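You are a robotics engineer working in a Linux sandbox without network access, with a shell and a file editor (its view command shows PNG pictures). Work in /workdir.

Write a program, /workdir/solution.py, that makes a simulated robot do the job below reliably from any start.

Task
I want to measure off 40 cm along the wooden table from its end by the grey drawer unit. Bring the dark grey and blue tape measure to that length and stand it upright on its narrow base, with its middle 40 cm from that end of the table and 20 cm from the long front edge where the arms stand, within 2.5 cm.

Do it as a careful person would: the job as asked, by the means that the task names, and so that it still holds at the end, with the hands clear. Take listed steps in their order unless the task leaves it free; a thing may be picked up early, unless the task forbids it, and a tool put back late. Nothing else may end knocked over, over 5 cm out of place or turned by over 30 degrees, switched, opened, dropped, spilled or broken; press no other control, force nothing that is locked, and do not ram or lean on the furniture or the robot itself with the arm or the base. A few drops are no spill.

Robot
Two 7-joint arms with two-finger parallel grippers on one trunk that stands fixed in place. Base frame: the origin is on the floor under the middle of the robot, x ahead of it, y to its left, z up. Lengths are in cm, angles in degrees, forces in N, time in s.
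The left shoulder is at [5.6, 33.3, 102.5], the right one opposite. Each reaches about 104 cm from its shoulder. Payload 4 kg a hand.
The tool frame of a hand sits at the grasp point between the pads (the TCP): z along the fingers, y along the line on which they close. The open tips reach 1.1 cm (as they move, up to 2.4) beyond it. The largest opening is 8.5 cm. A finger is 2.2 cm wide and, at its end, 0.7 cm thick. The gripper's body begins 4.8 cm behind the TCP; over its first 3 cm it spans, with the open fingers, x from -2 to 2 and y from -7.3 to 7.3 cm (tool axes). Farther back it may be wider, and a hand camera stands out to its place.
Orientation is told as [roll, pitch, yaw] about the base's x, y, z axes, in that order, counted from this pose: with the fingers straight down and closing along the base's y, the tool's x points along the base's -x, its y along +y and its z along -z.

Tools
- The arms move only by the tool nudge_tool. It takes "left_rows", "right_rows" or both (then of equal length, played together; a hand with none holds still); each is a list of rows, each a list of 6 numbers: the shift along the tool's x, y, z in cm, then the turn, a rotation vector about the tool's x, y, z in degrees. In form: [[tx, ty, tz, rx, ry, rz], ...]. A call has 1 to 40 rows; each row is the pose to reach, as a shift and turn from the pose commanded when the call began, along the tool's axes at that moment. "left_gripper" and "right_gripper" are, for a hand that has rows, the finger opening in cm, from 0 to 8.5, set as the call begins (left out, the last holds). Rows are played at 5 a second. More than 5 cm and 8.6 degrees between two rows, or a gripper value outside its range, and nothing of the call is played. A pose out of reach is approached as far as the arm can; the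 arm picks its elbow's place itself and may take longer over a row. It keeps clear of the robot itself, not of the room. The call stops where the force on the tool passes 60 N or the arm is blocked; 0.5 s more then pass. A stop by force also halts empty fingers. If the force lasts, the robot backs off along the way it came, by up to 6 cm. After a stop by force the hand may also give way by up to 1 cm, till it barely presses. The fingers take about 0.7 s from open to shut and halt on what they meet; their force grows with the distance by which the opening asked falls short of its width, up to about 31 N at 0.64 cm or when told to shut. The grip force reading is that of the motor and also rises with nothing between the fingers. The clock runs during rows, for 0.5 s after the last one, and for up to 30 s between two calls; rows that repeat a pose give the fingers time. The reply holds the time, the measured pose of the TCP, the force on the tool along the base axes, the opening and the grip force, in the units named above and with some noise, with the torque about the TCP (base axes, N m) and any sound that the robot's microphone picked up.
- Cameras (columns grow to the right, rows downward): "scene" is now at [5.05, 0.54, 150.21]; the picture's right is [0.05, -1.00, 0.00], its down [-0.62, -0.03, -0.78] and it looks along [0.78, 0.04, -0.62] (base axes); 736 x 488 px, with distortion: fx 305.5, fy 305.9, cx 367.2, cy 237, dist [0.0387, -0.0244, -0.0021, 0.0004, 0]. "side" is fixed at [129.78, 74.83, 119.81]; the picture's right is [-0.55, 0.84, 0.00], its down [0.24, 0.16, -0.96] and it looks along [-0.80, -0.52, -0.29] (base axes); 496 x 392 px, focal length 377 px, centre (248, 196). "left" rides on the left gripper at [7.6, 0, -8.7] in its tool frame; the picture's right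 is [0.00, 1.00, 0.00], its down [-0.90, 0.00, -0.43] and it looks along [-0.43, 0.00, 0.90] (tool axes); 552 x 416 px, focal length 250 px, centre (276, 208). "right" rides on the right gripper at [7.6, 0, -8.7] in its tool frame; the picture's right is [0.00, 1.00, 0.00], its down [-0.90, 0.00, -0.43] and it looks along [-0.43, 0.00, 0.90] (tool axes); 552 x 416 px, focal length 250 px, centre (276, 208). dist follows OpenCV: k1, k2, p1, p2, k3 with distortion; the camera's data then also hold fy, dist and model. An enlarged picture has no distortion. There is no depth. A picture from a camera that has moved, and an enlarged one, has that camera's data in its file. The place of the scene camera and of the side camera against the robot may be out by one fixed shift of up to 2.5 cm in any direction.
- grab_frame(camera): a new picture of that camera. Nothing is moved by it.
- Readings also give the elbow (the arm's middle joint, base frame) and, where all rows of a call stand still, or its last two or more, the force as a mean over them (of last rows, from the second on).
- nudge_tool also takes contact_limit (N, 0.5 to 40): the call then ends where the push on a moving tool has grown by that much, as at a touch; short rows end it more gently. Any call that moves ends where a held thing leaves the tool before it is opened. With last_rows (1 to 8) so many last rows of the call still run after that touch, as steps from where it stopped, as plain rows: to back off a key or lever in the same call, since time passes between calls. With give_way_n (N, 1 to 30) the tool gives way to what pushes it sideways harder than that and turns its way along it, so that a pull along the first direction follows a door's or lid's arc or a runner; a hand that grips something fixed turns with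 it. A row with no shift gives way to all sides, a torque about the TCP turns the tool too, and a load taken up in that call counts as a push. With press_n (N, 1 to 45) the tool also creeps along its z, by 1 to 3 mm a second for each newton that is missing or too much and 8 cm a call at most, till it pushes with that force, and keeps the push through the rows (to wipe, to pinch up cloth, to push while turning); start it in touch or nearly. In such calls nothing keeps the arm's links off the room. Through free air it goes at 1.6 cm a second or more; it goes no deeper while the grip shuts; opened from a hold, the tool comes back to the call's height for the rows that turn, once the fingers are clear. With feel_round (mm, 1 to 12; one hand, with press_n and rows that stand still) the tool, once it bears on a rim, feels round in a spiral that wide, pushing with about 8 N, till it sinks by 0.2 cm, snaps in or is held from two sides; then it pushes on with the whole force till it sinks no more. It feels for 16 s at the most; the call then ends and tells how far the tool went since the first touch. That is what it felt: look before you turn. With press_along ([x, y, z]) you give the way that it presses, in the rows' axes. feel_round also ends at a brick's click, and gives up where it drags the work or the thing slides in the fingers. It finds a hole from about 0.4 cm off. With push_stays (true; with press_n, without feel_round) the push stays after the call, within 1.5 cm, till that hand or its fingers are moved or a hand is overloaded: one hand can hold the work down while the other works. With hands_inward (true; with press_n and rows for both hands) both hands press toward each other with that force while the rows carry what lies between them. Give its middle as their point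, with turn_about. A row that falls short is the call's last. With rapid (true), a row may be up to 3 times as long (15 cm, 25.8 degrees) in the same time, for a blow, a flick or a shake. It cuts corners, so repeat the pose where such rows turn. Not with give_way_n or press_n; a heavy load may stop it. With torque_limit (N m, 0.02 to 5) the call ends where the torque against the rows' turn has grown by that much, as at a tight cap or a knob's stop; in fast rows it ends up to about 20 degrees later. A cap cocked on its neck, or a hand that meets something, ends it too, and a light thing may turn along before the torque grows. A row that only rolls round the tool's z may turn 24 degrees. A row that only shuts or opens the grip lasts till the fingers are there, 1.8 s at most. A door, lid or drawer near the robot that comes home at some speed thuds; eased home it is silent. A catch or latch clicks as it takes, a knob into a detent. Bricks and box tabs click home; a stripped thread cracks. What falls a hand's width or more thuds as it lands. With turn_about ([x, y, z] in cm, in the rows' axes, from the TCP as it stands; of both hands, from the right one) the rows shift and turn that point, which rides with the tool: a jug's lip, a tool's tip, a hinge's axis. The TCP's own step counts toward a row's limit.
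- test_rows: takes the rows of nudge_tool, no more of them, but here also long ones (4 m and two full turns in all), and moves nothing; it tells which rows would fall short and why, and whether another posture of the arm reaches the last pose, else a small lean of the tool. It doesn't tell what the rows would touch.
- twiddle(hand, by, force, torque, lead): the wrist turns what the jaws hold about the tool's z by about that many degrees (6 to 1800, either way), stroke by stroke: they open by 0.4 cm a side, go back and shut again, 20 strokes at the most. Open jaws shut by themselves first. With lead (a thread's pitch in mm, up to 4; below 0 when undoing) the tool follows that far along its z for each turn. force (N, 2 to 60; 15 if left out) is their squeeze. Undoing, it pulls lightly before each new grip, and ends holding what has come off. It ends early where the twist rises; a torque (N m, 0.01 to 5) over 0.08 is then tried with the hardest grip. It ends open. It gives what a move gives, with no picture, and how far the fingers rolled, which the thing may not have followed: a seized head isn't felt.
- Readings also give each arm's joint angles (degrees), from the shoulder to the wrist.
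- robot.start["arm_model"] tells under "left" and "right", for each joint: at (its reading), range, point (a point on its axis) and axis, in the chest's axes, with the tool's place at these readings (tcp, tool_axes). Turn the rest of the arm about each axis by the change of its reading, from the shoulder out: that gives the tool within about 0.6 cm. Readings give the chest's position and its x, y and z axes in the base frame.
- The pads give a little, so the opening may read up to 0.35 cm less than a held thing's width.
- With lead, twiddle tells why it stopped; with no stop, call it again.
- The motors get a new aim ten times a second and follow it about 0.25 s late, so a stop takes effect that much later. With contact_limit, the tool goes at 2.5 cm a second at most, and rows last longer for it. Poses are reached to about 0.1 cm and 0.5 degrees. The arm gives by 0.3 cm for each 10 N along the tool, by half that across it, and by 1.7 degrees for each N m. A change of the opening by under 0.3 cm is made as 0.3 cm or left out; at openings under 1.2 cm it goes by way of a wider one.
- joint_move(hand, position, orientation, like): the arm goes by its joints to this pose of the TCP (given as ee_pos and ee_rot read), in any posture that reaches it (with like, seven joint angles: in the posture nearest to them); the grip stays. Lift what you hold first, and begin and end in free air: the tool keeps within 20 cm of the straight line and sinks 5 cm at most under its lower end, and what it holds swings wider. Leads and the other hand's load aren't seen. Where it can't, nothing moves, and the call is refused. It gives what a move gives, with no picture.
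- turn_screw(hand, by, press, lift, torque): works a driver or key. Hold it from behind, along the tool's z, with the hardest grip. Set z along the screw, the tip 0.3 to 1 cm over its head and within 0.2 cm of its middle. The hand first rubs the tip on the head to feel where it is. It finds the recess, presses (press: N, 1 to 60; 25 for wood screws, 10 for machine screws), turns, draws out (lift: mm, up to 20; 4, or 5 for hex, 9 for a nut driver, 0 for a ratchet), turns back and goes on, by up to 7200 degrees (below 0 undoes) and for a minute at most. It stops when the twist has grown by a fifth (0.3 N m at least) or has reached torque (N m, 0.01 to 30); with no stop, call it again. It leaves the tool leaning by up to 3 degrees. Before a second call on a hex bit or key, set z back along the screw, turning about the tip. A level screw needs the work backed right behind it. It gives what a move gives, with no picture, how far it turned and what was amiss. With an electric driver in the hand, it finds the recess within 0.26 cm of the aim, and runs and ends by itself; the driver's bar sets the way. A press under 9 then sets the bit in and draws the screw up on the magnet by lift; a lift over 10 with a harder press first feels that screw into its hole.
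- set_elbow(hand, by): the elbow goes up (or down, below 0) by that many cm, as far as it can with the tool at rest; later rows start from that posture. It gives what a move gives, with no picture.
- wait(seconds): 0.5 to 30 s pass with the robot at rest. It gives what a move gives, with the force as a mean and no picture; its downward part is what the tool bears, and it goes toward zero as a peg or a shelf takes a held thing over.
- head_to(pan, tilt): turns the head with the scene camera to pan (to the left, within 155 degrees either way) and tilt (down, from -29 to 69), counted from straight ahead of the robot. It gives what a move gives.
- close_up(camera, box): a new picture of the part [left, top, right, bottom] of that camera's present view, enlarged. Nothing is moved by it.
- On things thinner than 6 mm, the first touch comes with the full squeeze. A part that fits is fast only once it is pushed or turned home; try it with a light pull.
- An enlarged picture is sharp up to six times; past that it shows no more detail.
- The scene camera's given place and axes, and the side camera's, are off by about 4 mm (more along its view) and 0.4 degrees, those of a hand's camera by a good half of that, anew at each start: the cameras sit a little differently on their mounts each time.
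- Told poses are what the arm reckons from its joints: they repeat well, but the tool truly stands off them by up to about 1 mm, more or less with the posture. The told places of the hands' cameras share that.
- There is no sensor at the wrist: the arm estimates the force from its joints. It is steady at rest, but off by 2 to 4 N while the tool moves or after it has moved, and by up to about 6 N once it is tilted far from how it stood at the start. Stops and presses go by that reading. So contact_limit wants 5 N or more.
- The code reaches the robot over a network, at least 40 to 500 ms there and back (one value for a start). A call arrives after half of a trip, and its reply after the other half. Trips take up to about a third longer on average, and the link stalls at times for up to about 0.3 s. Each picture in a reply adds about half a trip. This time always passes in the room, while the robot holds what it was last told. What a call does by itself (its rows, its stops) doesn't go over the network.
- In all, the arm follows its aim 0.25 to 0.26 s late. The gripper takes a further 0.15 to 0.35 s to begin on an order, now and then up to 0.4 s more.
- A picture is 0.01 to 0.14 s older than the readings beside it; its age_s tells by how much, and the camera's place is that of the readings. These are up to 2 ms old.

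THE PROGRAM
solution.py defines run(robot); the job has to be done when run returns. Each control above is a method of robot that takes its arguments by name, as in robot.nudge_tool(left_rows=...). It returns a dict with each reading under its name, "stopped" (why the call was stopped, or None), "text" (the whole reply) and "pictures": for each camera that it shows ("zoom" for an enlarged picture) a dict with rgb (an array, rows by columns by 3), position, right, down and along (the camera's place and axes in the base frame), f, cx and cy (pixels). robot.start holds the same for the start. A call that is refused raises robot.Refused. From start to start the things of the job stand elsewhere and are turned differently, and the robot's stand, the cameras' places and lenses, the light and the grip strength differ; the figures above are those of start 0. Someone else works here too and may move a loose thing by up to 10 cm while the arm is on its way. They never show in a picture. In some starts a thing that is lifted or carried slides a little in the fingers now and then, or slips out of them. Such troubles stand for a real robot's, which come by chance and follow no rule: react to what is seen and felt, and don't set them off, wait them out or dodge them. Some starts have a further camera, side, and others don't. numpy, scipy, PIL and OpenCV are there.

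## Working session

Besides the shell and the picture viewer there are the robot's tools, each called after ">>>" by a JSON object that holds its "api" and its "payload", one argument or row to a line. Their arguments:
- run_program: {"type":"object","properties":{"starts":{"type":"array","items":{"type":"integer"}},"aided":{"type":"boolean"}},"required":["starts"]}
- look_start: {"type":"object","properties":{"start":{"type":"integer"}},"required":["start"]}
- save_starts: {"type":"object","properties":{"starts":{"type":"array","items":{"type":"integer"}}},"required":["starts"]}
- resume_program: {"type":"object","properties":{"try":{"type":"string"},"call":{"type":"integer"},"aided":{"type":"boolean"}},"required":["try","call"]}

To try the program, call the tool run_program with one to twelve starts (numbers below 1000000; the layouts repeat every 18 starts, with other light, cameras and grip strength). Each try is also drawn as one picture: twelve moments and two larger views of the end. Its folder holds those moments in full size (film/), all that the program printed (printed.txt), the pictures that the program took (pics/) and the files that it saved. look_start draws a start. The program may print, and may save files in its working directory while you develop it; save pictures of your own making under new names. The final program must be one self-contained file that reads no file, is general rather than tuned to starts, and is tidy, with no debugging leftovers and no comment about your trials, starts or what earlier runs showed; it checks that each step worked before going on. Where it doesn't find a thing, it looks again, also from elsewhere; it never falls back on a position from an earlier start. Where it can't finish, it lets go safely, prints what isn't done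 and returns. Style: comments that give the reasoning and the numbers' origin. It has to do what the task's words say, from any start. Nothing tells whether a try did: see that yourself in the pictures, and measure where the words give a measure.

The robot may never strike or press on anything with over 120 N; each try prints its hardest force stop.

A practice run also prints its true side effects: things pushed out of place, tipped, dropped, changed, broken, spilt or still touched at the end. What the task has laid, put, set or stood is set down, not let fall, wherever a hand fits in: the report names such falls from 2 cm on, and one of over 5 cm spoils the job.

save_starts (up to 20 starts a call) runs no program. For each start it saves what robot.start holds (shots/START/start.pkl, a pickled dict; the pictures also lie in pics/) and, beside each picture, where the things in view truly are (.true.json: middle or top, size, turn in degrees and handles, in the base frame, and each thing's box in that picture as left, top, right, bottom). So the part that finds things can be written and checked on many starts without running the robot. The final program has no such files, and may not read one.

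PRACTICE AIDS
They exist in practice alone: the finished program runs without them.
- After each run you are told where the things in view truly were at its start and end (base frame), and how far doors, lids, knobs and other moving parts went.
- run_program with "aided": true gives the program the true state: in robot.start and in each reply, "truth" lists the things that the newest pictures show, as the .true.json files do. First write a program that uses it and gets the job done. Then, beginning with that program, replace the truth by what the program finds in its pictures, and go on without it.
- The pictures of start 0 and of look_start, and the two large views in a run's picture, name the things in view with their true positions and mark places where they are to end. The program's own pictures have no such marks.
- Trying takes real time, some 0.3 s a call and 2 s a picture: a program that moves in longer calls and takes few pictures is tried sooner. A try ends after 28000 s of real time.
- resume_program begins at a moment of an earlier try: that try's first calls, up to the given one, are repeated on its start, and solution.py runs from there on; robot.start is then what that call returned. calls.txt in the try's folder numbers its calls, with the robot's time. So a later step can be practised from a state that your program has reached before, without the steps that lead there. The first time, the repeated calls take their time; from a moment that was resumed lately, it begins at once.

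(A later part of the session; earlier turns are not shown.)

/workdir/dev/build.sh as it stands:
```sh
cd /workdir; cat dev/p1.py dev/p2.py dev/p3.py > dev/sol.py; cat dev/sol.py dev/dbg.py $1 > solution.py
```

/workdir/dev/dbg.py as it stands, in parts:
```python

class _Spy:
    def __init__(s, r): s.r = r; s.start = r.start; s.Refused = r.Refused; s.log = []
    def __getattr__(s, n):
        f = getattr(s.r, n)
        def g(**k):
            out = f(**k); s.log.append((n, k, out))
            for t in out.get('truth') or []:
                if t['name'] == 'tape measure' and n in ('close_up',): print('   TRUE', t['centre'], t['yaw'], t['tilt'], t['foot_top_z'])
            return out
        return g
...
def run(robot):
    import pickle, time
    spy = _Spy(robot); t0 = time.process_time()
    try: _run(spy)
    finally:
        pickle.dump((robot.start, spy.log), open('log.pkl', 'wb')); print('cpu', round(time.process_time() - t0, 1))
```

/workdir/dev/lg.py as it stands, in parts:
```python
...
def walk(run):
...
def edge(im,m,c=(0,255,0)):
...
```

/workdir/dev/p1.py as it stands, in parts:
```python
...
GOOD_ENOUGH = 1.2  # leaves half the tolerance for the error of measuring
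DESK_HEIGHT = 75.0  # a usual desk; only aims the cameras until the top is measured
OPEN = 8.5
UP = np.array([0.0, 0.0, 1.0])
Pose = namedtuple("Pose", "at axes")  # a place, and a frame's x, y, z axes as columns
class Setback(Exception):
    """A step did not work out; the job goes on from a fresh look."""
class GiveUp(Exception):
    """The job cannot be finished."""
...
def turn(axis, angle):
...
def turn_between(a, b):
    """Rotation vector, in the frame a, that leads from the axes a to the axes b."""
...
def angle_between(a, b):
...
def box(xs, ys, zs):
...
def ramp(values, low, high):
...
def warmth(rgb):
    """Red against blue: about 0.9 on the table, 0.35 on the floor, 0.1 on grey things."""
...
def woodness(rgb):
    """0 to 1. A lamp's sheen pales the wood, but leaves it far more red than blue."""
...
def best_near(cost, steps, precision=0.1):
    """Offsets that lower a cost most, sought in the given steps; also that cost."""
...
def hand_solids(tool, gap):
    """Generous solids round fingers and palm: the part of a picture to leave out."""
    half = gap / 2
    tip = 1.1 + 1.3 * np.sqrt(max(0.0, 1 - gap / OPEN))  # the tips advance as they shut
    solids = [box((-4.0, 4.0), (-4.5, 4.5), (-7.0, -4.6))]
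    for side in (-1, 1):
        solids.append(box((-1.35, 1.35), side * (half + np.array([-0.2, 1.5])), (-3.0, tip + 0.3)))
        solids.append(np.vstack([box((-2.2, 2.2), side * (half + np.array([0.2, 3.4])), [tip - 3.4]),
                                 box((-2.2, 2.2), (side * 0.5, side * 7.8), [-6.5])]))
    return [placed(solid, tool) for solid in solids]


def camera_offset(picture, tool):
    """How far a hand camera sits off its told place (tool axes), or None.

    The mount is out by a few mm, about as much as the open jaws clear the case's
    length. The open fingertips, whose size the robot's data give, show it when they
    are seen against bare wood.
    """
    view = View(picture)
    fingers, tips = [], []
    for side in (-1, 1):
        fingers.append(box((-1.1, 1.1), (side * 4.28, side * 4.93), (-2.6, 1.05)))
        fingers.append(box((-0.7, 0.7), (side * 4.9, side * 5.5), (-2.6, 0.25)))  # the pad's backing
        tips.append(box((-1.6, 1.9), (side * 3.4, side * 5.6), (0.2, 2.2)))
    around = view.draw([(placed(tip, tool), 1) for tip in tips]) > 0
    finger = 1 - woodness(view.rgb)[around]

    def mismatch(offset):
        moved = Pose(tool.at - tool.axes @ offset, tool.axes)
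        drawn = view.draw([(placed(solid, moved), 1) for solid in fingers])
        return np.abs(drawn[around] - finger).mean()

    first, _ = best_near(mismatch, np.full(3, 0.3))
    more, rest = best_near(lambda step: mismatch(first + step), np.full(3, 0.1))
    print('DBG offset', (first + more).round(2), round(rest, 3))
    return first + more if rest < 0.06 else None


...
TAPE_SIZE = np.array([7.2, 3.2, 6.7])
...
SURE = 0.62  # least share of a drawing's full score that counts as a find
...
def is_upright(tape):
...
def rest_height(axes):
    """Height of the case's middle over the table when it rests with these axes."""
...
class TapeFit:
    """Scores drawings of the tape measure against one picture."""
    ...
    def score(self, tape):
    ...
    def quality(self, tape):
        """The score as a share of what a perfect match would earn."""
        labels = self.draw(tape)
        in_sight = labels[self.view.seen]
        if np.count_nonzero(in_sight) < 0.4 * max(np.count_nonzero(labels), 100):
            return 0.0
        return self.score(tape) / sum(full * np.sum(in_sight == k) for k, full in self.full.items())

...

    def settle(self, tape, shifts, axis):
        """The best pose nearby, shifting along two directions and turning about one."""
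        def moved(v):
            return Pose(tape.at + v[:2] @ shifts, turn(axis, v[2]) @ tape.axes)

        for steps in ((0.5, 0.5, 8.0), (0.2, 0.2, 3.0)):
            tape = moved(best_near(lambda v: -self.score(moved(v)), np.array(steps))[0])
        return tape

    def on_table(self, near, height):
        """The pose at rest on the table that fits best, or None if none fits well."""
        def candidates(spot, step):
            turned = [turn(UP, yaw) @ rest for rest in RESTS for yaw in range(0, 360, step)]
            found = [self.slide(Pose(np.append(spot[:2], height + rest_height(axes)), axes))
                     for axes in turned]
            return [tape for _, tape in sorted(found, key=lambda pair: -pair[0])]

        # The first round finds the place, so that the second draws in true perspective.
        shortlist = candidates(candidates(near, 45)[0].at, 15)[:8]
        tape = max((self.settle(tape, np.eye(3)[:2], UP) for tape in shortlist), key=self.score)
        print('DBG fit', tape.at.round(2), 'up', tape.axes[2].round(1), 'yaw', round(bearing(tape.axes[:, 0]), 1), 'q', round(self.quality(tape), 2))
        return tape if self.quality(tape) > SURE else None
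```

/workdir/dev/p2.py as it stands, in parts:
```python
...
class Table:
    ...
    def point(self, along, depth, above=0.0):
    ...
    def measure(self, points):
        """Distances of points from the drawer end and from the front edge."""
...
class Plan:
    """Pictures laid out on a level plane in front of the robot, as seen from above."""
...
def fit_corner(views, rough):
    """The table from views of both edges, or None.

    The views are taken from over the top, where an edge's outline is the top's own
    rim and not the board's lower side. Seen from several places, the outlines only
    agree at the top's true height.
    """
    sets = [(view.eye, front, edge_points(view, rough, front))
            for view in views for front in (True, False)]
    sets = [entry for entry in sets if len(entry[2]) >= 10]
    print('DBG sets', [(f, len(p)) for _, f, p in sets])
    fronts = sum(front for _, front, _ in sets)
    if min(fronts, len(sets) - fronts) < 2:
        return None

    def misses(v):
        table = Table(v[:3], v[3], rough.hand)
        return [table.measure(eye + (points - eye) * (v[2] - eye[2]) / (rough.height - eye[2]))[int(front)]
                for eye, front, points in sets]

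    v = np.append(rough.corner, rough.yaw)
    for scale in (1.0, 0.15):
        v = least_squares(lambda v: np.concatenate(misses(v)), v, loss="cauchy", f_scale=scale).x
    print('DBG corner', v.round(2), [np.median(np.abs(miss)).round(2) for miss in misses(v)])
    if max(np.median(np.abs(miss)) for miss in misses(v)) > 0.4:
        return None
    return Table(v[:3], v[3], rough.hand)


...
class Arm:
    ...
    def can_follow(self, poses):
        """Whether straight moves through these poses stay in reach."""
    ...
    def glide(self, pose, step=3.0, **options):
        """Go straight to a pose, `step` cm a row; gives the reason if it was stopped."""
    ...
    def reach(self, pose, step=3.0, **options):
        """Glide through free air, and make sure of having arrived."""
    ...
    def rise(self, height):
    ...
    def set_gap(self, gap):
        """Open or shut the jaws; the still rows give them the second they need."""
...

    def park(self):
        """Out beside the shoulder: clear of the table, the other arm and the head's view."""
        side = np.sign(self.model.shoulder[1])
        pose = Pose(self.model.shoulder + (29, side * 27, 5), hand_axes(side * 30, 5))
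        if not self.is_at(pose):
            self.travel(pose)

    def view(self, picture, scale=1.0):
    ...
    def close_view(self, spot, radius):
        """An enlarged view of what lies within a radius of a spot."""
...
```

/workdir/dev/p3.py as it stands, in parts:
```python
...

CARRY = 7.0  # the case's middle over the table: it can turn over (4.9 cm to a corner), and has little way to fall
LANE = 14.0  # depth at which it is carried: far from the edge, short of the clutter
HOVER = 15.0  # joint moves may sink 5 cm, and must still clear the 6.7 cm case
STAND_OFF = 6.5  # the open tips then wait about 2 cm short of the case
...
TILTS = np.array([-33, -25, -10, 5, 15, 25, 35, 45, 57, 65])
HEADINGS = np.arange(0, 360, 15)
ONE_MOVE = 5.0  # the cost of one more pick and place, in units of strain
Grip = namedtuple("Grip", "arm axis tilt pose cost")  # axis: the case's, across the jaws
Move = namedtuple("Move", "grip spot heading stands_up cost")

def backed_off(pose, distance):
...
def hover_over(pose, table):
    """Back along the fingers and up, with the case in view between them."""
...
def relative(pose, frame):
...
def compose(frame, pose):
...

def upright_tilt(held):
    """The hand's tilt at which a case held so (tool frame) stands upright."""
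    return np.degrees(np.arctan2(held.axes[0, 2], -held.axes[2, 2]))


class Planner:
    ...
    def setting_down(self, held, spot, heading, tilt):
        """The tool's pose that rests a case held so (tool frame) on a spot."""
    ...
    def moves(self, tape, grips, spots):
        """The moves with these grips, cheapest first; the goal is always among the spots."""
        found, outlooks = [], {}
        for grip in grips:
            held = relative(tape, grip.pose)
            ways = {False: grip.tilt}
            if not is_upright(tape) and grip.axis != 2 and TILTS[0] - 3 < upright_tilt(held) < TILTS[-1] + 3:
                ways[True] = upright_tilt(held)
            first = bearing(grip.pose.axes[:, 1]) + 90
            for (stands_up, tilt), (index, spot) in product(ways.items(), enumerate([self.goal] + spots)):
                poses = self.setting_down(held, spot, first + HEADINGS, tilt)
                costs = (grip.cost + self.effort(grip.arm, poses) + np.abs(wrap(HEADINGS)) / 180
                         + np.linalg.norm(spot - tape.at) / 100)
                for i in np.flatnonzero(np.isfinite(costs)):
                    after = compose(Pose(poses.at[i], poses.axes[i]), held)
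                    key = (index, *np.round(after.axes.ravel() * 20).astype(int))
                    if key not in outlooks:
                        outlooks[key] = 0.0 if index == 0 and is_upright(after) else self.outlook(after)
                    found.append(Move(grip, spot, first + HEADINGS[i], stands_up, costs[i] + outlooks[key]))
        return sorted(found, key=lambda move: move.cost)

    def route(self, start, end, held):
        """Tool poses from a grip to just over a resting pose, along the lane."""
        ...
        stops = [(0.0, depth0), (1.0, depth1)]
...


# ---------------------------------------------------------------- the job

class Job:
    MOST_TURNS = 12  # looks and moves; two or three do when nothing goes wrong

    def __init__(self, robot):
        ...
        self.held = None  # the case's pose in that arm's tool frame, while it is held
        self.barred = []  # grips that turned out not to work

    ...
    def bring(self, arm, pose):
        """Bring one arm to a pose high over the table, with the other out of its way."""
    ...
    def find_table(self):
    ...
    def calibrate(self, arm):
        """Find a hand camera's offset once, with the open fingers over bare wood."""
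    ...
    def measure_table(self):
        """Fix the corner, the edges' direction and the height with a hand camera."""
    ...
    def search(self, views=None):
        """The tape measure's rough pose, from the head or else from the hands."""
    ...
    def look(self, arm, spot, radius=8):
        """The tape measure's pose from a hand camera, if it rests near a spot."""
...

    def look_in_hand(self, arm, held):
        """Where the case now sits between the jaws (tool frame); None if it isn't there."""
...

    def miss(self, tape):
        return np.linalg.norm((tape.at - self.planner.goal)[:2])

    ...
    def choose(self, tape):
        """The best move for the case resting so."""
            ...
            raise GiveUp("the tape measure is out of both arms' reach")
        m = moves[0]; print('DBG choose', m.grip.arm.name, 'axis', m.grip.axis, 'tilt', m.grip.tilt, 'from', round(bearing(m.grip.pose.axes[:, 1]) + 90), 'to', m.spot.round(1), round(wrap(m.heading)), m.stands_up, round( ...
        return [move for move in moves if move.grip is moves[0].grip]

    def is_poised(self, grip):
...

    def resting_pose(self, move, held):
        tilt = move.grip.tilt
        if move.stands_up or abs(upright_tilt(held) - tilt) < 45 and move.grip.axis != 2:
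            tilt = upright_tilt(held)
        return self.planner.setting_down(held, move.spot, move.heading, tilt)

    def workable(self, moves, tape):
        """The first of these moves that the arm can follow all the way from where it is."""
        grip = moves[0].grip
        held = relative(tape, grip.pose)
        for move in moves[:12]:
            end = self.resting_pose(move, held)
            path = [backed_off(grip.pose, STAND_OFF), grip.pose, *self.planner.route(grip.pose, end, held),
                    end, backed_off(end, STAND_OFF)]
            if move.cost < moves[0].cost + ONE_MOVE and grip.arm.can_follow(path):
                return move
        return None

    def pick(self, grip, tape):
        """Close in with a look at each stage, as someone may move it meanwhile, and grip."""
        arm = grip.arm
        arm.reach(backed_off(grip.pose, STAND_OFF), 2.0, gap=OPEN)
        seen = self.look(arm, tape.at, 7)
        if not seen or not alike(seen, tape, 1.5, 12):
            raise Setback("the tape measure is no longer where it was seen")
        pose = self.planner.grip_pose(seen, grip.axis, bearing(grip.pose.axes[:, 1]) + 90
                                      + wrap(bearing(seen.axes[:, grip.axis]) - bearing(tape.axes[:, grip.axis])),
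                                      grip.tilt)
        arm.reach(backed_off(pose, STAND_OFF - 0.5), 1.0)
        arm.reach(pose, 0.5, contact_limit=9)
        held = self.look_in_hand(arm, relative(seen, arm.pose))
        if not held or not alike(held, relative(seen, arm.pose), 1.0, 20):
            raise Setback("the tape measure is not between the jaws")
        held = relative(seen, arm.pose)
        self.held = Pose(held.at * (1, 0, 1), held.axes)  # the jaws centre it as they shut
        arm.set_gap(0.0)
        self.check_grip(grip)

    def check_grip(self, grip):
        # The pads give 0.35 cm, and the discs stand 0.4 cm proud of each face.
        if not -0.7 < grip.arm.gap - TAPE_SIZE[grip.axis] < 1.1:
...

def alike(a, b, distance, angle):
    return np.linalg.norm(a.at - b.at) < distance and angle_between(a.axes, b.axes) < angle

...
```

```bash
cd /workdir; python3 - <<'E'
s=open('dev/p1.py').read()
s=s.replace("solids = [box((-4.0, 4.0), (-4.5, 4.5), (-7.0, -4.6))]","solids = [box((-2.1, 2.1), (-4.5, 4.5), (-7.0, -4.8))]")
s=s.replace("    finger = 1 - woodness(view.rgb)[around]\n","    # A stricter test than for wood elsewhere, as the pads' faces mirror it (up to 0.6).\n    finger = 1 - ramp(warmth(view.rgb), 0.58, 0.82)[around]\n")
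s=s.replace("< 0.4 * max(","< 0.3 * max(")
open('dev/p1.py','w').write(s)

s=open('dev/p3.py').read()
s=s.replace('''CARRY = 7.0  # the case's middle over the table: it can turn over (4.9 cm to a corner), and has little way to fall
''','''LIFT = 2.5  # clears cables and flat things, and leaves it little way to fall if it slips
TURN_OVER = 6.5  # height of its middle while it is stood up: a corner is 4.9 cm away
''')
a=s.index("    def route(self"); b=s.index("# ---------------------------------------------------------------- the job")
s=s[:a]+'''    def route(self, start, end):
        """Poses of the case from one resting place to just over another, along the lane."""
        (along0, depth0), (along1, depth1) = self.table.measure(start.at), self.table.measure(end.at)
        stops = [(0.0, depth0), (1.0, depth1)]
        if abs(along1 - along0) > 20:
            stops[1:1] = [(0.3, LANE), (0.7, LANE)]
        whole = turn_between(start.axes, end.axes)
        tips_over = start.axes[2] @ end.axes[2] < 0.8
        height = TURN_OVER if tips_over else rest_height(end.axes) + LIFT
        return [Pose(self.table.point(along0 + share * (along1 - along0), depth, height),
                     start.axes @ turn(whole, share)) for share, depth in stops]


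'''+s[b:]
s=s.replace('''def upright_tilt(held):''','''def holding(tape, held):
    """The tool's pose that brings a case held so (tool frame) to a pose."""
    axes = tape.axes @ held.axes.T
    return Pose(tape.at - axes @ held.at, axes)


def upright_tilt(held):''')
a=s.index("    def look_in_hand("); b=s.index("    def miss(")
s=s[:a]+'''    def look_in_hand(self, arm):
        """Where the case now sits between the jaws (tool frame); None if it isn't there."""
        tool = arm.pose
        tape = compose(tool, self.held)
        fit = TapeFit(arm.close_view(tape.at - UP, 6.5))
        across, in_plane = tool.axes[:, 1], tool.axes.T[::2]
        # The pads only let it slide in their own plane, and its weight takes it down.
        starts = [Pose(tape.at - sag * UP, tape.axes) for sag in (0, 1.2, 2.4)]
        slid = max((fit.settle(start, in_plane) for start in starts), key=fit.score)
        starts = [Pose(slid.at, turn(across, angle) @ slid.axes) for angle in (0, -20, 20)]
        swung = max((fit.settle(start, in_plane, across) for start in starts), key=fit.score)
        print('DBG in hand', (slid.at - tape.at).round(2), slid.at.round(2), 'q', round(fit.quality(slid), 2), 'swung', round(upright_tilt(relative(swung, tool)) - upright_tilt(self.held), 1), 'q', round(fit.quality(swung), 2))
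        # Its round outline tells little of a swing, so that has to fit clearly better.
        best = swung if fit.quality(swung) > fit.quality(slid) + 0.1 else slid
        return relative(best, tool) if fit.quality(best) > SURE else None

'''+s[b:]
a=s.index("    def resting_pose("); b=s.index("def alike(")
s=s[:a]+'''    def resting_pose(self, move, held):
        """The tool's pose at the end of a move, levelling out any swing of the case."""
        tilt = move.grip.tilt
        if move.ends_upright:
            tilt = np.clip(upright_tilt(held), TILTS[0] - 5, TILTS[-1] + 5)
        return self.planner.setting_down(held, move.spot, move.heading, tilt)

    def workable(self, moves, tape):
        """The first of these moves that the arm can follow all the way from where it is."""
        grip = moves[0].grip
        held = relative(tape, grip.pose)
        for move in moves[:12]:
            end = self.resting_pose(move, held)
            carried = [holding(stop, held) for stop in self.planner.route(tape, compose(end, held))]
            path = [backed_off(grip.pose, STAND_OFF), grip.pose, *carried, end, backed_off(end, STAND_OFF)]
            if move.cost < moves[0].cost + ONE_MOVE and grip.arm.can_follow(path):
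                return move
        return None

    def confirm(self, arm, tape):
        """A fresh sighting of the case, which must be about where it was."""
        seen = self.look(arm, tape.at, 7)
        if not seen or not alike(seen, tape, 1.2, 12):
            raise Setback("the tape measure is no longer where it was seen")
        return seen

    def pick(self, grip, tape):
        """Close in with a look at each stage, as someone may move it meanwhile, and grip."""
        arm = grip.arm
        arm.reach(backed_off(grip.pose, STAND_OFF), 2.0, gap=OPEN)
        seen = self.confirm(arm, tape)
        pose = compose(seen, relative(grip.pose, tape))
        arm.reach(backed_off(pose, STAND_OFF - 0.5), 1.0)
        arm.reach(pose, 0.5, contact_limit=9)
        held = relative(self.confirm(arm, seen), arm.pose)
        # Shutting, the jaws centre the case and square it with themselves.
        squared = relative(seen, pose).axes
        self.held = Pose(held.at * (1, 0, 1), squared)
        arm.set_gap(0.0)
        self.check_gap(grip)

    def check_gap(self, grip):
        if abs(grip.arm.gap - TAPE_SIZE[grip.axis]) > 0.7:  # twice what the pads give
            raise Setback(f"the jaws are {grip.arm.gap:.1f} cm apart: no good hold on the tape measure")

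    def carry(self, move):
        """Lift and carry in legs, checking the hold after each."""
        arm, first_hold = move.grip.arm, self.held
        end = compose(self.resting_pose(move, self.held), self.held)
        for leg, stop in enumerate(self.planner.route(compose(arm.pose, self.held), end)):
            arm.reach(holding(stop, self.held), 2.0)
            self.check_gap(move.grip)
            if leg == 0:
                continue
            # A slide along flat faces leaves the gap as it is; only the camera shows it.
            seen = self.look_in_hand(arm)
            if seen and not alike(seen, self.held, 0.5, 6):  # more than the fit's own scatter
                self.held = seen
            if not alike(self.held, first_hold, 1.6, 30):  # the pads are nearly off its middle
                raise Setback("the tape measure has slid in the fingers")

    def place(self, move):
        arm = move.grip.arm
        end = self.resting_pose(move, self.held)
        if angle_between(arm.pose.axes, end.axes) > 2:
            arm.reach(Pose(end.at + LIFT * UP, end.axes), 1.0, contact_limit=9)
        self.set_down(arm, end)

    def set_down(self, arm, end):
        """Lower the case till the table bears it, then open and draw back."""
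        # The force reading drifts by up to 4 N in motion, hence no lower limits. The last
        # stretch is crept, so that the stop's 0.25 s delay adds only a millimetre.
        if arm.pose.at[2] > end.at[2] + 1.0:
            arm.glide(Pose(end.at + 0.8 * UP, end.axes), 0.3, contact_limit=7)
        if not arm.glide(Pose(end.at - 1.0 * UP, end.axes), 0.08, contact_limit=6):
            arm.glide(Pose(end.at - 3.0 * UP, end.axes), 0.08, contact_limit=6)
        arm.set_gap(OPEN)
        self.held = None
        self.withdraw(arm)

    def withdraw(self, arm):
        """Back off along the fingers, so that they pass the case, and then up."""
        work = arm.pose
        arm.glide(backed_off(work, STAND_OFF), 1.0)
        arm.glide(hover_over(work, self.table), 2.0)

    def recover(self):
        """After a setback: put down what is still held, and get the hand clear."""
        arm = self.busy
        if arm is None:
            return
        if self.held:
            arm.wait(1.0)  # fingers that have lost it take that long to shut
            tool = arm.pose
            tape = compose(tool, self.held)
            self.last_seen = tape.at
            if arm.gap > 1.5:
                drop = tape.at[2] - self.table.height - rest_height(tape.axes)
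                self.set_down(arm, Pose(tool.at - drop * UP, tool.axes))
            else:
                self.held, self.fell = None, True
                arm.set_gap(0.0)
                arm.rise(self.table.height + HOVER - 3)
                arm.set_gap(OPEN)
                arm.glide(hover_over(tool, self.table), 2.0)
        elif arm.pose.at[2] < self.table.height + HOVER - 1:
            self.withdraw(arm)

    def step(self, tape, close):
        """Get one step on from a sighting, `close` if a hand camera has just made it."""
        self.last_seen = tape.at
        moves = self.choose(tape)
        grip = moves[0].grip
        if not close or not self.is_poised(grip):
            self.calibrate(grip.arm)
            self.bring(grip.arm, hover_over(grip.pose, self.table))
            return
        move = self.workable(moves, tape)
        if not move:
            self.barred.append(grip)
            return
        self.pick(grip, tape)
        self.carry(move)
        self.place(move)
        self.last_seen, self.fell = move.spot + 3 * UP, False

    def work(self):
        views = self.find_table()
        self.plan = Plan(views, DESK_HEIGHT)
        self.measure_table()
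        tape, close = self.search(views), False
        for _ in range(self.MOST_STEPS):
            try:
                self.step(tape, close)
            except Setback as setback:
                print(f"Looking again: {setback}.")
                self.recover()
            tape, close = self.busy and self.look(self.busy, self.last_seen, 10), True
            if not tape:
                tape, close = self.search(), False
            # One that fell onto the mark is still picked up and set down properly.
            elif is_upright(tape) and self.miss(tape) < GOOD_ENOUGH and not self.fell:
                along, depth = self.table.measure(tape.at)
                print(f"Done: the tape measure stands {along:.1f} cm from the drawer end "
                      f"and {depth:.1f} cm from the front edge.")
                return
        raise GiveUp("the tape measure is not standing on the mark")


'''+s[b:]
s=s.replace("MOST_TURNS = 12  # looks and moves; two or three do when nothing goes wrong","MOST_STEPS = 30  # approaches and moves; two to four do when nothing goes wrong")
s=s.replace("        self.barred = []  # grips","        self.last_seen = None  # where to look for it next\n        self.fell = False  # it got to where it rests by falling\n        self.barred = []  # grips")
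s=s.replace('"grip spot heading stands_up cost"','"grip spot heading ends_upright cost"')
s=s.replace("ways = {False: grip.tilt}","ways = {is_upright(tape): grip.tilt}").replace("(stands_up, tilt)","(ends_upright, tilt)").replace("first + HEADINGS[i], stands_up,","first + HEADINGS[i], ends_upright,").replace("m.stands_up","m.ends_upright")
open('dev/p3.py','w').write(s)

s=open('dev/p1.py').read()
a=s.index("    def settle("); b=s.index("    def on_table(")
s=s[:a]+'''    def settle(self, tape, shifts, axis=None):
        """The best pose nearby, shifting along two directions and turning about an axis."""
        def moved(v):
            axes = tape.axes if axis is None else turn(axis, v[2]) @ tape.axes
            return Pose(tape.at + v[:2] @ shifts, axes)

        for steps in np.array([(0.5, 0.5, 8.0), (0.2, 0.2, 3.0)])[:, :2 if axis is None else 3]:
            tape = moved(best_near(lambda v: -self.score(moved(v)), steps)[0])
        return tape

'''+s[b:]
open('dev/p1.py','w').write(s)
s=open('dev/p2.py').read()
s=s.replace('''    def park(self):''','''    def wait(self, seconds):
        self.readings.update(self.robot.wait(seconds=seconds))

    def park(self):''')
s=s.replace("""print('DBG corner', v.round(2), [np.median(np.abs(miss)).round(2) for miss in misses(v)])""","""print('DBG corner', v.round(2).tolist(), [float(np.median(np.abs(miss)).round(2)) for miss in misses(v)])""")
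open('dev/p2.py','w').write(s)
E
sh dev/build.sh; python3 dev/t3.py > /dev/null; cat > dev/t5.py <<'E'
from lg import *
for run in sys.argv[1:]:
    for i,n,k,o,st in walk(run):
        h=k.get('camera')
        if n=='grab_frame' and h in('left','right'): print(run,h,tool(st,h).at[2],end=' '); camera_offset(o['pictures'][h],tool(st,h))
E
python3 dev/t5.py 003_start0 003_start17
```

```text
003_start0 right 89.88 DBG offset [-0.01 -0.12 -0.13] 0.059
003_start0 right 89.86 DBG offset [-0.02 -0.14 -0.16] 0.089
003_start0 right 89.9 DBG offset [ 0.06 -0.13 -0.18] 0.034
003_start0 right 99.8 DBG offset [ 0.62  0.13 -2.4 ] 0.366
003_start0 right 99.88 DBG offset [ 0.19 -0.1  -0.36] 0.178
003_start0 left 90.25 DBG offset [-0.05 -0.11  0.19] 0.031
003_start0 left 90.32 DBG offset [-0.05 -0.13  0.24] 0.05
003_start0 left 90.24 DBG offset [-0.04 -0.1   0.23] 0.027
003_start17 right 89.94 DBG offset [-0.05 -0.2   0.55] 0.075
003_start17 right 89.96 DBG offset [ 0.02 -0.26  0.51] 0.098
003_start17 right 89.9 DBG offset [-0.   -0.22  0.53] 0.032
003_start17 right 99.92 DBG offset [ 0.88  0.23 -2.02] 0.375
003_start17 right 99.82 DBG offset [ 0.2  -0.14  0.2 ] 0.182
003_start17 left 91.1 DBG offset [-0.02 -0.09  0.09] 0.025
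```

View /workdir/dev/a.png

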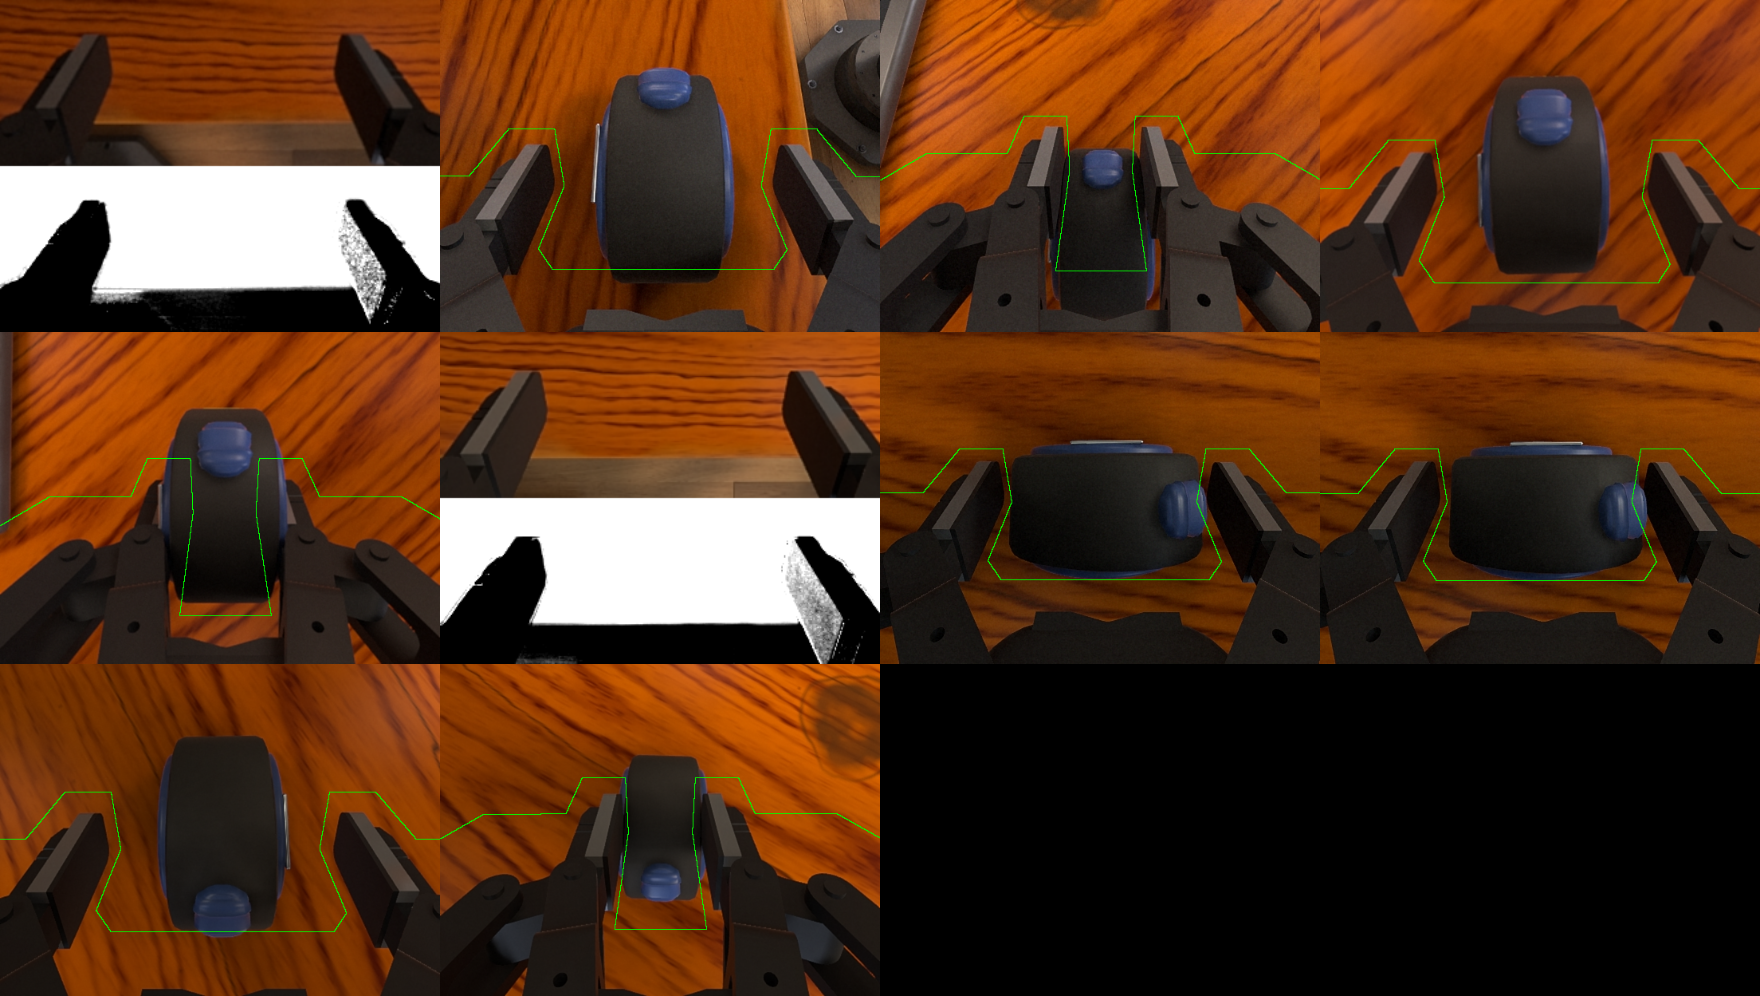

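```bash
cd /workdir; python3 - <<'E'
s=open('dev/p1.py').read()
s=s.replace("box((-2.1, 2.1), (-4.5, 4.5), (-7.0, -4.8))","box((-1.8, 1.8), (-4.5, 4.5), (-7.0, -5.0))")
s=s.replace('''    # A stricter test than for wood elsewhere, as the pads' faces mirror it (up to 0.6).
    finger = 1 - ramp(warmth(view.rgb), 0.58, 0.82)[around]
''','''    # A stricter test than elsewhere, as the pads' faces mirror the wood, though dimly.
    rgb = view.rgb[around]
    redness = (rgb[:, 0] - rgb[:, 2]) / max(np.percentile(rgb[:, 0] - rgb[:, 2], 80), 1.0)
    finger = 1 - np.minimum(ramp(warmth(rgb), 0.55, 0.8), ramp(redness, 0.25, 0.45))
''').replace("if rest < 0.06","if rest < 0.08")
open('dev/p1.py','w').write(s)
E
sh dev/build.sh; python3 dev/t5.py 003_start0 003_start17 | grep -v ' 99'
cat > dev/sum.py <<'E'
import sys,re,glob
for d in sorted(glob.glob(f'runs/{sys.argv[1]}_start*'),key=lambda x:int(x.split('start')[1])):
    print('==',d)
    for l in open(d+'/printed.txt'):
        if re.search(sys.argv[2],l): print(l.rstrip().replace('DBG ','')[:170])
E
cat >> dev/dbg.py <<'E'
    
E
python3 - <<'E'
s=open('/workdir/dev/dbg.py').read()
s=s.replace('''    spy = _Spy(robot); t0 = time.process_time()
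''','''    spy = _Spy(robot); t0 = time.process_time()
''').replace("print('cpu', round(time.process_time() - t0, 1))","print('cpu', round(time.process_time() - t0, 1)); [print('.' * 99) for _ in range(0)]")
open('/workdir/dev/dbg.py','w').write(s)
s=open('/workdir/dev/dbg.py').read()
s=s.replace("; [print('.' * 99) for _ in range(0)]","")
# send the long diagnostics to a file so that the tool's reply stays short
s=s.replace("class _Spy:","""import builtins as _b
_lines = []
def print(*a):
    t = ' '.join(str(x) for x in a); _lines.append(t)
    if not t.startswith(('DBG', '   TRUE', 'cpu')): _b.print(t)


class _Spy:""").replace("print('cpu', round(time.process_time() - t0, 1))","print('cpu', round(time.process_time() - t0, 1)); open('dbg.txt', 'w').write('\\n'.join(_lines) + '\\n')")
open('/workdir/dev/dbg.py','w').write(s)
E
sed -i 's/printed.txt/dbg.txt/' dev/sum.py; sh dev/build.sh; tail -32 solution.py
```

```text
003_start0 right 89.88 DBG offset [ 0.05 -0.06 -0.26] 0.032
003_start0 right 89.86 DBG offset [ 0.05 -0.08 -0.26] 0.052
003_start0 right 89.9 DBG offset [ 0.09 -0.09 -0.22] 0.025
003_start0 left 90.25 DBG offset [-0.04 -0.09  0.17] 0.022
003_start0 left 90.32 DBG offset [-0.05 -0.11  0.16] 0.038
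003_start0 left 90.24 DBG offset [-0.08 -0.07  0.1 ] 0.022
003_start17 right 89.94 DBG offset [ 0.01 -0.15  0.45] 0.046
003_start17 right 89.96 DBG offset [ 0.04 -0.21  0.4 ] 0.068
003_start17 right 89.9 DBG offset [ 0.01 -0.18  0.46] 0.023
003_start17 left 91.1 DBG offset [ 0.01 -0.07  0.04] 0.024
    try:
        job.work()
    except (GiveUp, Setback, robot.Refused) as trouble:
        print(f"Not done: {trouble}.")
        job.recover()


import builtins as _b
_lines = []
def print(*a):
    t = ' '.join(str(x) for x in a); _lines.append(t)
    if not t.startswith(('DBG', '   TRUE', 'cpu')): _b.print(t)


class _Spy:
    def __init__(s, r): s.r = r; s.start = r.start; s.Refused = r.Refused; s.log = []
    def __getattr__(s, n):
        f = getattr(s.r, n)
        def g(**k):
            out = f(**k); s.log.append((n, k, out))
            for t in out.get('truth') or []:
                if t['name'] == 'tape measure' and n in ('close_up',): print('   TRUE', t['centre'], t['yaw'], t['tilt'], t['foot_top_z'])
            return out
        return g
_run = run
def run(robot):
    import pickle, time
    spy = _Spy(robot); t0 = time.process_time()
    try: _run(spy)
    finally:
        pickle.dump((robot.start, spy.log), open('log.pkl', 'wb')); print('cpu', round(time.process_time() - t0, 1)); open('dbg.txt', 'w').write('\n'.join(_lines) + '\n')
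    
```

>>> {"api": "run_program", "payload": {
  "starts": [1,2,3,4,5,6],
  "aided": true
}}

```text
start 1: the program ran to its end; ended at 288 s after 99 calls; force stops 0; side effects: none; picture: runs/004_start1/film.png
truly, at the start (base frame, cm): tape measure middle [62.1, 12.9, 79.3], turned -90.0 degrees; table front top [71.5, 28.0, 76.0], turned -90.0 degrees
truly, at the end (base frame, cm): tape measure middle [62.1, 12.9, 79.3], turned -90.0 degrees; table front top [71.5, 28.0, 76.0], turned -90.0 degrees; parts dish middle [91.5, 11.0, 77.0], turned -90.0 degrees
Looking again: the right hand finds no way (it found no way there; nothing moved).
Looking again: the right hand finds no way (it found no way there; nothing moved).
Looking again: the right hand finds no way (it found no way there; nothing moved).
Looking again: the right hand finds no way (it found no way there; nothing moved).
Looking again: the left hand finds no way (it found no way there; nothing moved).
Not done: the tape measure is not standing on the mark.

start 2: the program ran to its end; ended at 312 s after 96 calls; force stops 0; side effects: none; picture: runs/004_start2/film.png
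truly, at the start (base frame, cm): tape measure middle [68.3, 22.5, 79.3], turned -90.0 degrees; table front top [76.5, 23.0, 76.0], turned -90.0 degrees
truly, at the end (base frame, cm): tape measure middle [68.3, 22.5, 79.3], turned -90.0 degrees; table front top [76.5, 23.0, 76.0], turned -90.0 degrees
truly, parts that move: laptop power button slides from 0 (shut) to 2 (open) mm: -0 at the start, -0 to -0 on the way, -0 at the end; current dial turns from 0 (shut) to 240 (open) degrees: -0 at the start, -0 to -0 on the way, -0 at the end
Looking again: the right hand finds no way (it found no way there; nothing moved).
Looking again: the right hand finds no way (it found no way there; nothing moved).
Looking again: the right hand finds no way (it found no way there; nothing moved).
Not done: the tape measure is not standing on the mark.

start 3: the program ran to its end; ended at 74 s after 44 calls; force stops 0; side effects: none; picture: runs/004_start3/film.png
truly, at the start (base frame, cm): tape measure middle [74.1, 45.8, 79.3], turned -90.0 degrees; table front top [81.5, 33.0, 76.0], turned -90.0 degrees
truly, at the end (base frame, cm): tape measure middle [87.9, -11.5, 79.3], turned 150.0 degrees; table front top [81.5, 33.0, 76.0], turned -90.0 degrees; parts dish middle [101.5, 16.0, 77.0], turned -90.0 degrees; laptop middle [114.1, 1.1, 76.8], turned -138.0 degrees; laptop lid middle [123.8, -9.7, 88.1], turned to 108.1 degrees (shut 0.0, open 125.0); cleaning cloth middle [108.3, -40.2, 76.1], its own corners [[99.4, -33.0, 76.1], [101.1, -48.7, 76.1], [116.8, -47.2, 76.1], [115.1, -31.6, 76.1]], 100% lying open
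truly, parts that move: blower rotor turns from 0 (shut) to 360 (open) degrees: -0 at the start, -0 to -0 on the way, -0 at the end; laptop lid turns from 0 (shut) to 125 (open) degrees: 108.1 at the start, 108.1 to 108.1 on the way, 108.1 at the end
Done: the tape measure stands 40.0 cm from the drawer end and 20.1 cm from the front edge.

start 4: the program ran to its end; ended at 72 s after 40 calls; force stops 0; side effects: none; picture: runs/004_start4/film.png
truly, at the start (base frame, cm): tape measure middle [73.4, 21.2, 79.3], turned -90.0 degrees; table front top [76.5, 33.0, 76.0], turned -90.0 degrees
truly, at the end (base frame, cm): tape measure middle [83.1, -12.1, 79.3], turned -107.0 degrees; table front top [76.5, 33.0, 76.0], turned -90.0 degrees; parts dish middle [96.5, 16.0, 77.0], turned -90.0 degrees; laptop middle [109.1, 1.1, 76.8], turned -138.0 degrees; laptop lid middle [118.8, -9.7, 88.1], turned to 108.1 degrees (shut 0.0, open 125.0); cleaning cloth middle [103.3, -40.2, 76.1], its own corners [[94.4, -33.0, 76.1], [96.1, -48.7, 76.1], [111.8, -47.2, 76.1], [110.1, -31.6, 76.1]], 100% lying open
truly, parts that move: fan tester switch turns from -9 (shut) to 9 (open) degrees: -9 at the start, -9 to -9 on the way, -9 at the end; laptop lid turns from 0 (shut) to 125 (open) degrees: 108.1 at the start, 108.1 to 108.1 on the way, 108.1 at the end
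Done: the tape measure stands 40.0 cm from the drawer end and 20.2 cm from the front edge.

start 5: the program ran to its end; ended at 126 s after 64 calls; force stops 0; side effects: none; picture: runs/004_start5/film.png
truly, at the start (base frame, cm): tape measure middle [75.7, 43.8, 79.3], turned -90.0 degrees; table front top [81.5, 33.0, 76.0], turned -90.0 degrees
truly, at the end (base frame, cm): tape measure middle [88.0, -12.2, 79.3], turned -107.0 degrees; table front top [81.5, 33.0, 76.0], turned -90.0 degrees; parts dish middle [101.5, 16.0, 77.0], turned -90.0 degrees; laptop middle [114.1, 1.1, 76.8], turned -138.0 degrees; laptop lid middle [123.8, -9.7, 88.1], turned to 108.1 degrees (shut 0.0, open 125.0); cleaning cloth middle [108.3, -40.2, 76.1], its own corners [[99.4, -33.0, 76.1], [101.1, -48.7, 76.1], [116.8, -47.2, 76.1], [115.1, -31.6, 76.1]], 100% lying open
truly, parts that move: blower rotor turns from 0 (shut) to 360 (open) degrees: -0 at the start, -0 to -0 on the way, -0 at the end; laptop lid turns from 0 (shut) to 125 (open) degrees: 108.1 at the start, 108.1 to 108.1 on the way, 108.1 at the end
Looking again: the tape measure has slid in the fingers.
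Done: the tape measure stands 40.1 cm from the drawer end and 19.9 cm from the front edge.

start 6: the program ran to its end; ended at 282 s after 91 calls; force stops 0; side effects: none; picture: runs/004_start6/film.png
truly, at the start (base frame, cm): tape measure middle [66.0, 1.8, 79.3], turned -90.0 degrees; table front top [76.5, 28.0, 76.0], turned -90.0 degrees
truly, at the end (base frame, cm): tape measure middle [66.0, 1.8, 79.3], turned -90.0 degrees; table front top [76.5, 28.0, 76.0], turned -90.0 degrees
truly, parts that move: fan tester switch turns from -9 (shut) to 9 (open) degrees: -9 at the start, -9 to -9 on the way, -9 at the end
Looking again: the right hand finds no way (it found no way there; nothing moved).
Not done: the tape measure is not standing on the mark.
```

```bash
cd /workdir; sed -n 10,42p runs/004_start1/dbg.txt | cut -c1-230; echo; python3 dev/sum.py 004 'corner|offset|beyond' | grep -v beyond; grep -E 'hand|TRUE|Look' runs/004_start5/dbg.txt | cut -c1-200
```

```text
DBG corner [58.15, -56.85, 75.85, -0.03] [0.04, 0.04, 0.05, 0.02]
DBG spot [61.5        11.5        78.35420583] 1.03
DBG spot [85.         63.         78.35420583] 0.92
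DBG spot [93.5        62.         78.35420583] 0.78
DBG spot [ 87.         -37.          78.35420583] 0.58
DBG travel right [ 34.8 -60.5 107.5] [-44.   8.  -0.  92.  -1.  75.  14.] [-42.2, 8.6, 3.3, 91.9, -2.0, 74.8, 15.8]  30.6
   TRUE [62.1, 12.9, 79.3] -90.0 1 [76.0, 82.7]
DBG fit [60.6  13.79 79.2 ] up [0. 0. 1.] yaw -91.3 q 0.74
DBG choose right axis 1 tilt 35 from 89 to [ 78.2 -16.9  75.9] 74 True 0.5 3034
DBG travel right [60.5  8.5 90.9] [ 24.  48.  -0.  69. -40.  54.  86.] [22.6, 47.8, -2.3, 69.8, -38.0, 52.5, 85.5]  38.0
   TRUE [62.1, 12.9, 79.3] -90.0 1 [76.0, 82.7]
DBG fit [50.62 18.95 79.45] up [-1.  0.  0.] yaw -87.3 q 0.68
DBG choose right axis 1 tilt -33 from -87 to [ 78.2 -16.9  75.9] -42 True 3.1 2639
DBG travel right [50.9 13.9 90.9] [ 34.  43.  -0.  80. -40.  47. -96.] [33.7, 42.0, 0.8, 80.5, -40.5, 46.9, -95.1]  49.5
   TRUE [62.1, 12.9, 79.3] -90.0 1 [76.0, 82.7]
DBG fit [46.31  9.78 79.45] up [1. 0. 0.] yaw 2.1 q 0.9
DBG choose right axis 1 tilt -33 from 182 to [ 78.2 -16.9  75.9] 77 True 3.4 3051
DBG travel right [41.3  9.6 90.9] [66. 33. -0. 99. 46. 43. 82.] [65.9, 32.6, -0.3, 99.4, 46.6, 42.6, 82.0]  61.0
   TRUE [62.1, 12.9, 79.3] -90.0 1 [76.0, 82.7]
DBG fit [37.3   8.85 79.45] up [-1.  0.  0.] yaw 99.9 q 0.98
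DBG choose right axis 1 tilt -25 from 100 to [ 78.2 -16.9  75.9] 70 True 4.2 3100
DBG travel right [36.6 12.7 90.9] [70. 57. 17. 47.  2. 97. 42.] [69.7, 55.4, 15.8, 49.2, 3.2, 95.5, 41.2]  66.1
   TRUE [62.1, 12.9, 79.3] -90.0 1 [76.0, 82.7]
DBG fit [29.25 13.28 79.45] up [-1.  0.  0.] yaw 89.4 q 0.73
DBG choose right axis 1 tilt -25 from 89 to [ 78.2 -16.9  75.9] 74 True 5.5 2661
DBG travel right [29.3 17.2 90.9] [ 70.  61.  -0.  37.   9. 106.  20.] [69.5, 59.7, -0.7, 39.0, 9.1, 104.8, 20.0]  69.6
   TRUE [62.1, 12.9, 79.3] -90.0 1 [76.0, 82.7]
DBG fit [23.73 21.91 79.45] up [1. 0. 0.] yaw -4.1 q 0.97
DBG choose right axis 1 tilt 57 from -4 to [ 78.2 -16.9  75.9] -109 True 3.6 2564
DBG refused it found no way there; nothing moved
DBG right hand would fall short: row 1 (row 1: the arm would meet the other arm; short by 2.0 cm and 16.0 degrees; no clear posture reaches the last pose from here; it does with the tool turned by [16.0, -1.0, 25.0] degrees about 
Looking again: the right hand finds no way (it found no way there; nothing moved).
   TRUE [62.1, 12.9, 79.3] -90.0 1 [76.0, 82.7]

== runs/004_start1
offset [ 0.21  0.1  -0.15] 0.041
corner [58.15, -56.85, 75.85, -0.03] [0.04, 0.04, 0.05, 0.02]
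offset [-0.07 -0.08  0.28] 0.021
== runs/004_start2
offset [-0.1  -0.23  0.13] 0.073
corner [63.16, -61.77, 76.0, -0.06] [0.01, 0.03, 0.03, 0.03]
offset [-0.31 -0.25  0.31] 0.026
== runs/004_start3
offset [0.01 0.18 0.13] 0.121
offset [ 0.09  0.23 -0.11] 0.123
offset [ 0.09  0.23 -0.1 ] 0.122
corner [68.05, -51.53, 75.77, 0.07] [0.04, 0.02, 0.05, 0.03]
offset [-0.27  0.06  0.09] 0.032
== runs/004_start4
offset [ 0.11 -0.21  0.43] 0.073
corner [63.13, -51.96, 75.61, -0.0] [0.09, 0.08, 0.06, 0.05]
offset [ 0.02  0.15 -0.14] 0.023
== runs/004_start5
offset [-0.   -0.01 -0.18] 0.152
offset [ 0.05 -0.02 -0.19] 0.149
offset [ 0.01 -0.02 -0.13] 0.147
corner [68.22, -52.08, 75.79, 0.05] [0.04, 0.04, 0.04, 0.02]
offset [-0.27 -0.2   0.61] 0.022
== runs/004_start6
offset [-0.13  0.26 -0.13] 0.042
corner [63.11, -56.95, 75.64, -0.1] [0.02, 0.03, 0.04, 0.03]
offset [ 0.32 -0.24 -0.63] 0.027
   TRUE [75.7, 43.8, 79.3] -90.0 1 [76.0, 82.7]
   TRUE [75.7, 43.8, 79.3] -90.0 1 [76.0, 82.7]
   TRUE [75.7, 43.8, 79.3] -90.0 1 [76.0, 82.7]
   TRUE [75.7, 43.8, 79.3] -90.0 1 [76.0, 82.7]
   TRUE [82.1, 27.2, 79.4] -108.0 1 [76.0, 82.7]
DBG in hand [-0.21  0.04 -4.12] [82.03 27.07 77.71] q 0.66 swung -0.5 q 0.66
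Looking again: the tape measure has slid in the fingers.
DBG play left 20 [82.33 27.04 81.84] gap 6.69 F [-1.5, 0.0, 2.3] q [  8  56   6  94   4 -28  -8] stopped in row 11 (left hand): the force on the tool changed by as much as was asked; the commanded pos
   TRUE [82.1, 27.3, 79.3] -107.0 1 [76.0, 82.7]
   TRUE [82.1, 27.3, 79.3] -107.0 1 [76.0, 82.7]
   TRUE [82.1, 27.3, 79.3] -107.0 1 [76.0, 82.7]
   TRUE [82.1, 27.3, 79.3] -107.0 1 [76.0, 82.7]
   TRUE [82.1, 15.6, 81.9] -107.0 1 [78.5, 85.2]
DBG in hand [ 0.07 -0.02 -0.5 ] [82.22 15.5  81.14] q 0.85 swung -1.0 q 0.86
   TRUE [82.0, -0.3, 82.4] -107.0 1 [79.0, 85.7]
DBG in hand [-0.02  0.01  0.07] [82.15 -0.25 81.72] q 0.85 swung 0.0 q 0.85
   TRUE [87.9, -12.1, 82.6] -107.0 0 [79.2, 85.9]
DBG in hand [ 0.01 -0.    0.1 ] [ 88.14 -12.09  81.86] q 0.86 swung 0.0 q 0.86
DBG play left 31 [ 88.14 -12.14  79.1 ] gap 7.2 F [2.2, -1.2, 3.5] q [ 41  79  28  43 -10   6 -22] stopped in row 6 (left hand): the force on the tool changed by as much as was asked; the commanded po
   TRUE [88.0, -12.2, 79.3] -107.0 1 [76.0, 82.7]
```

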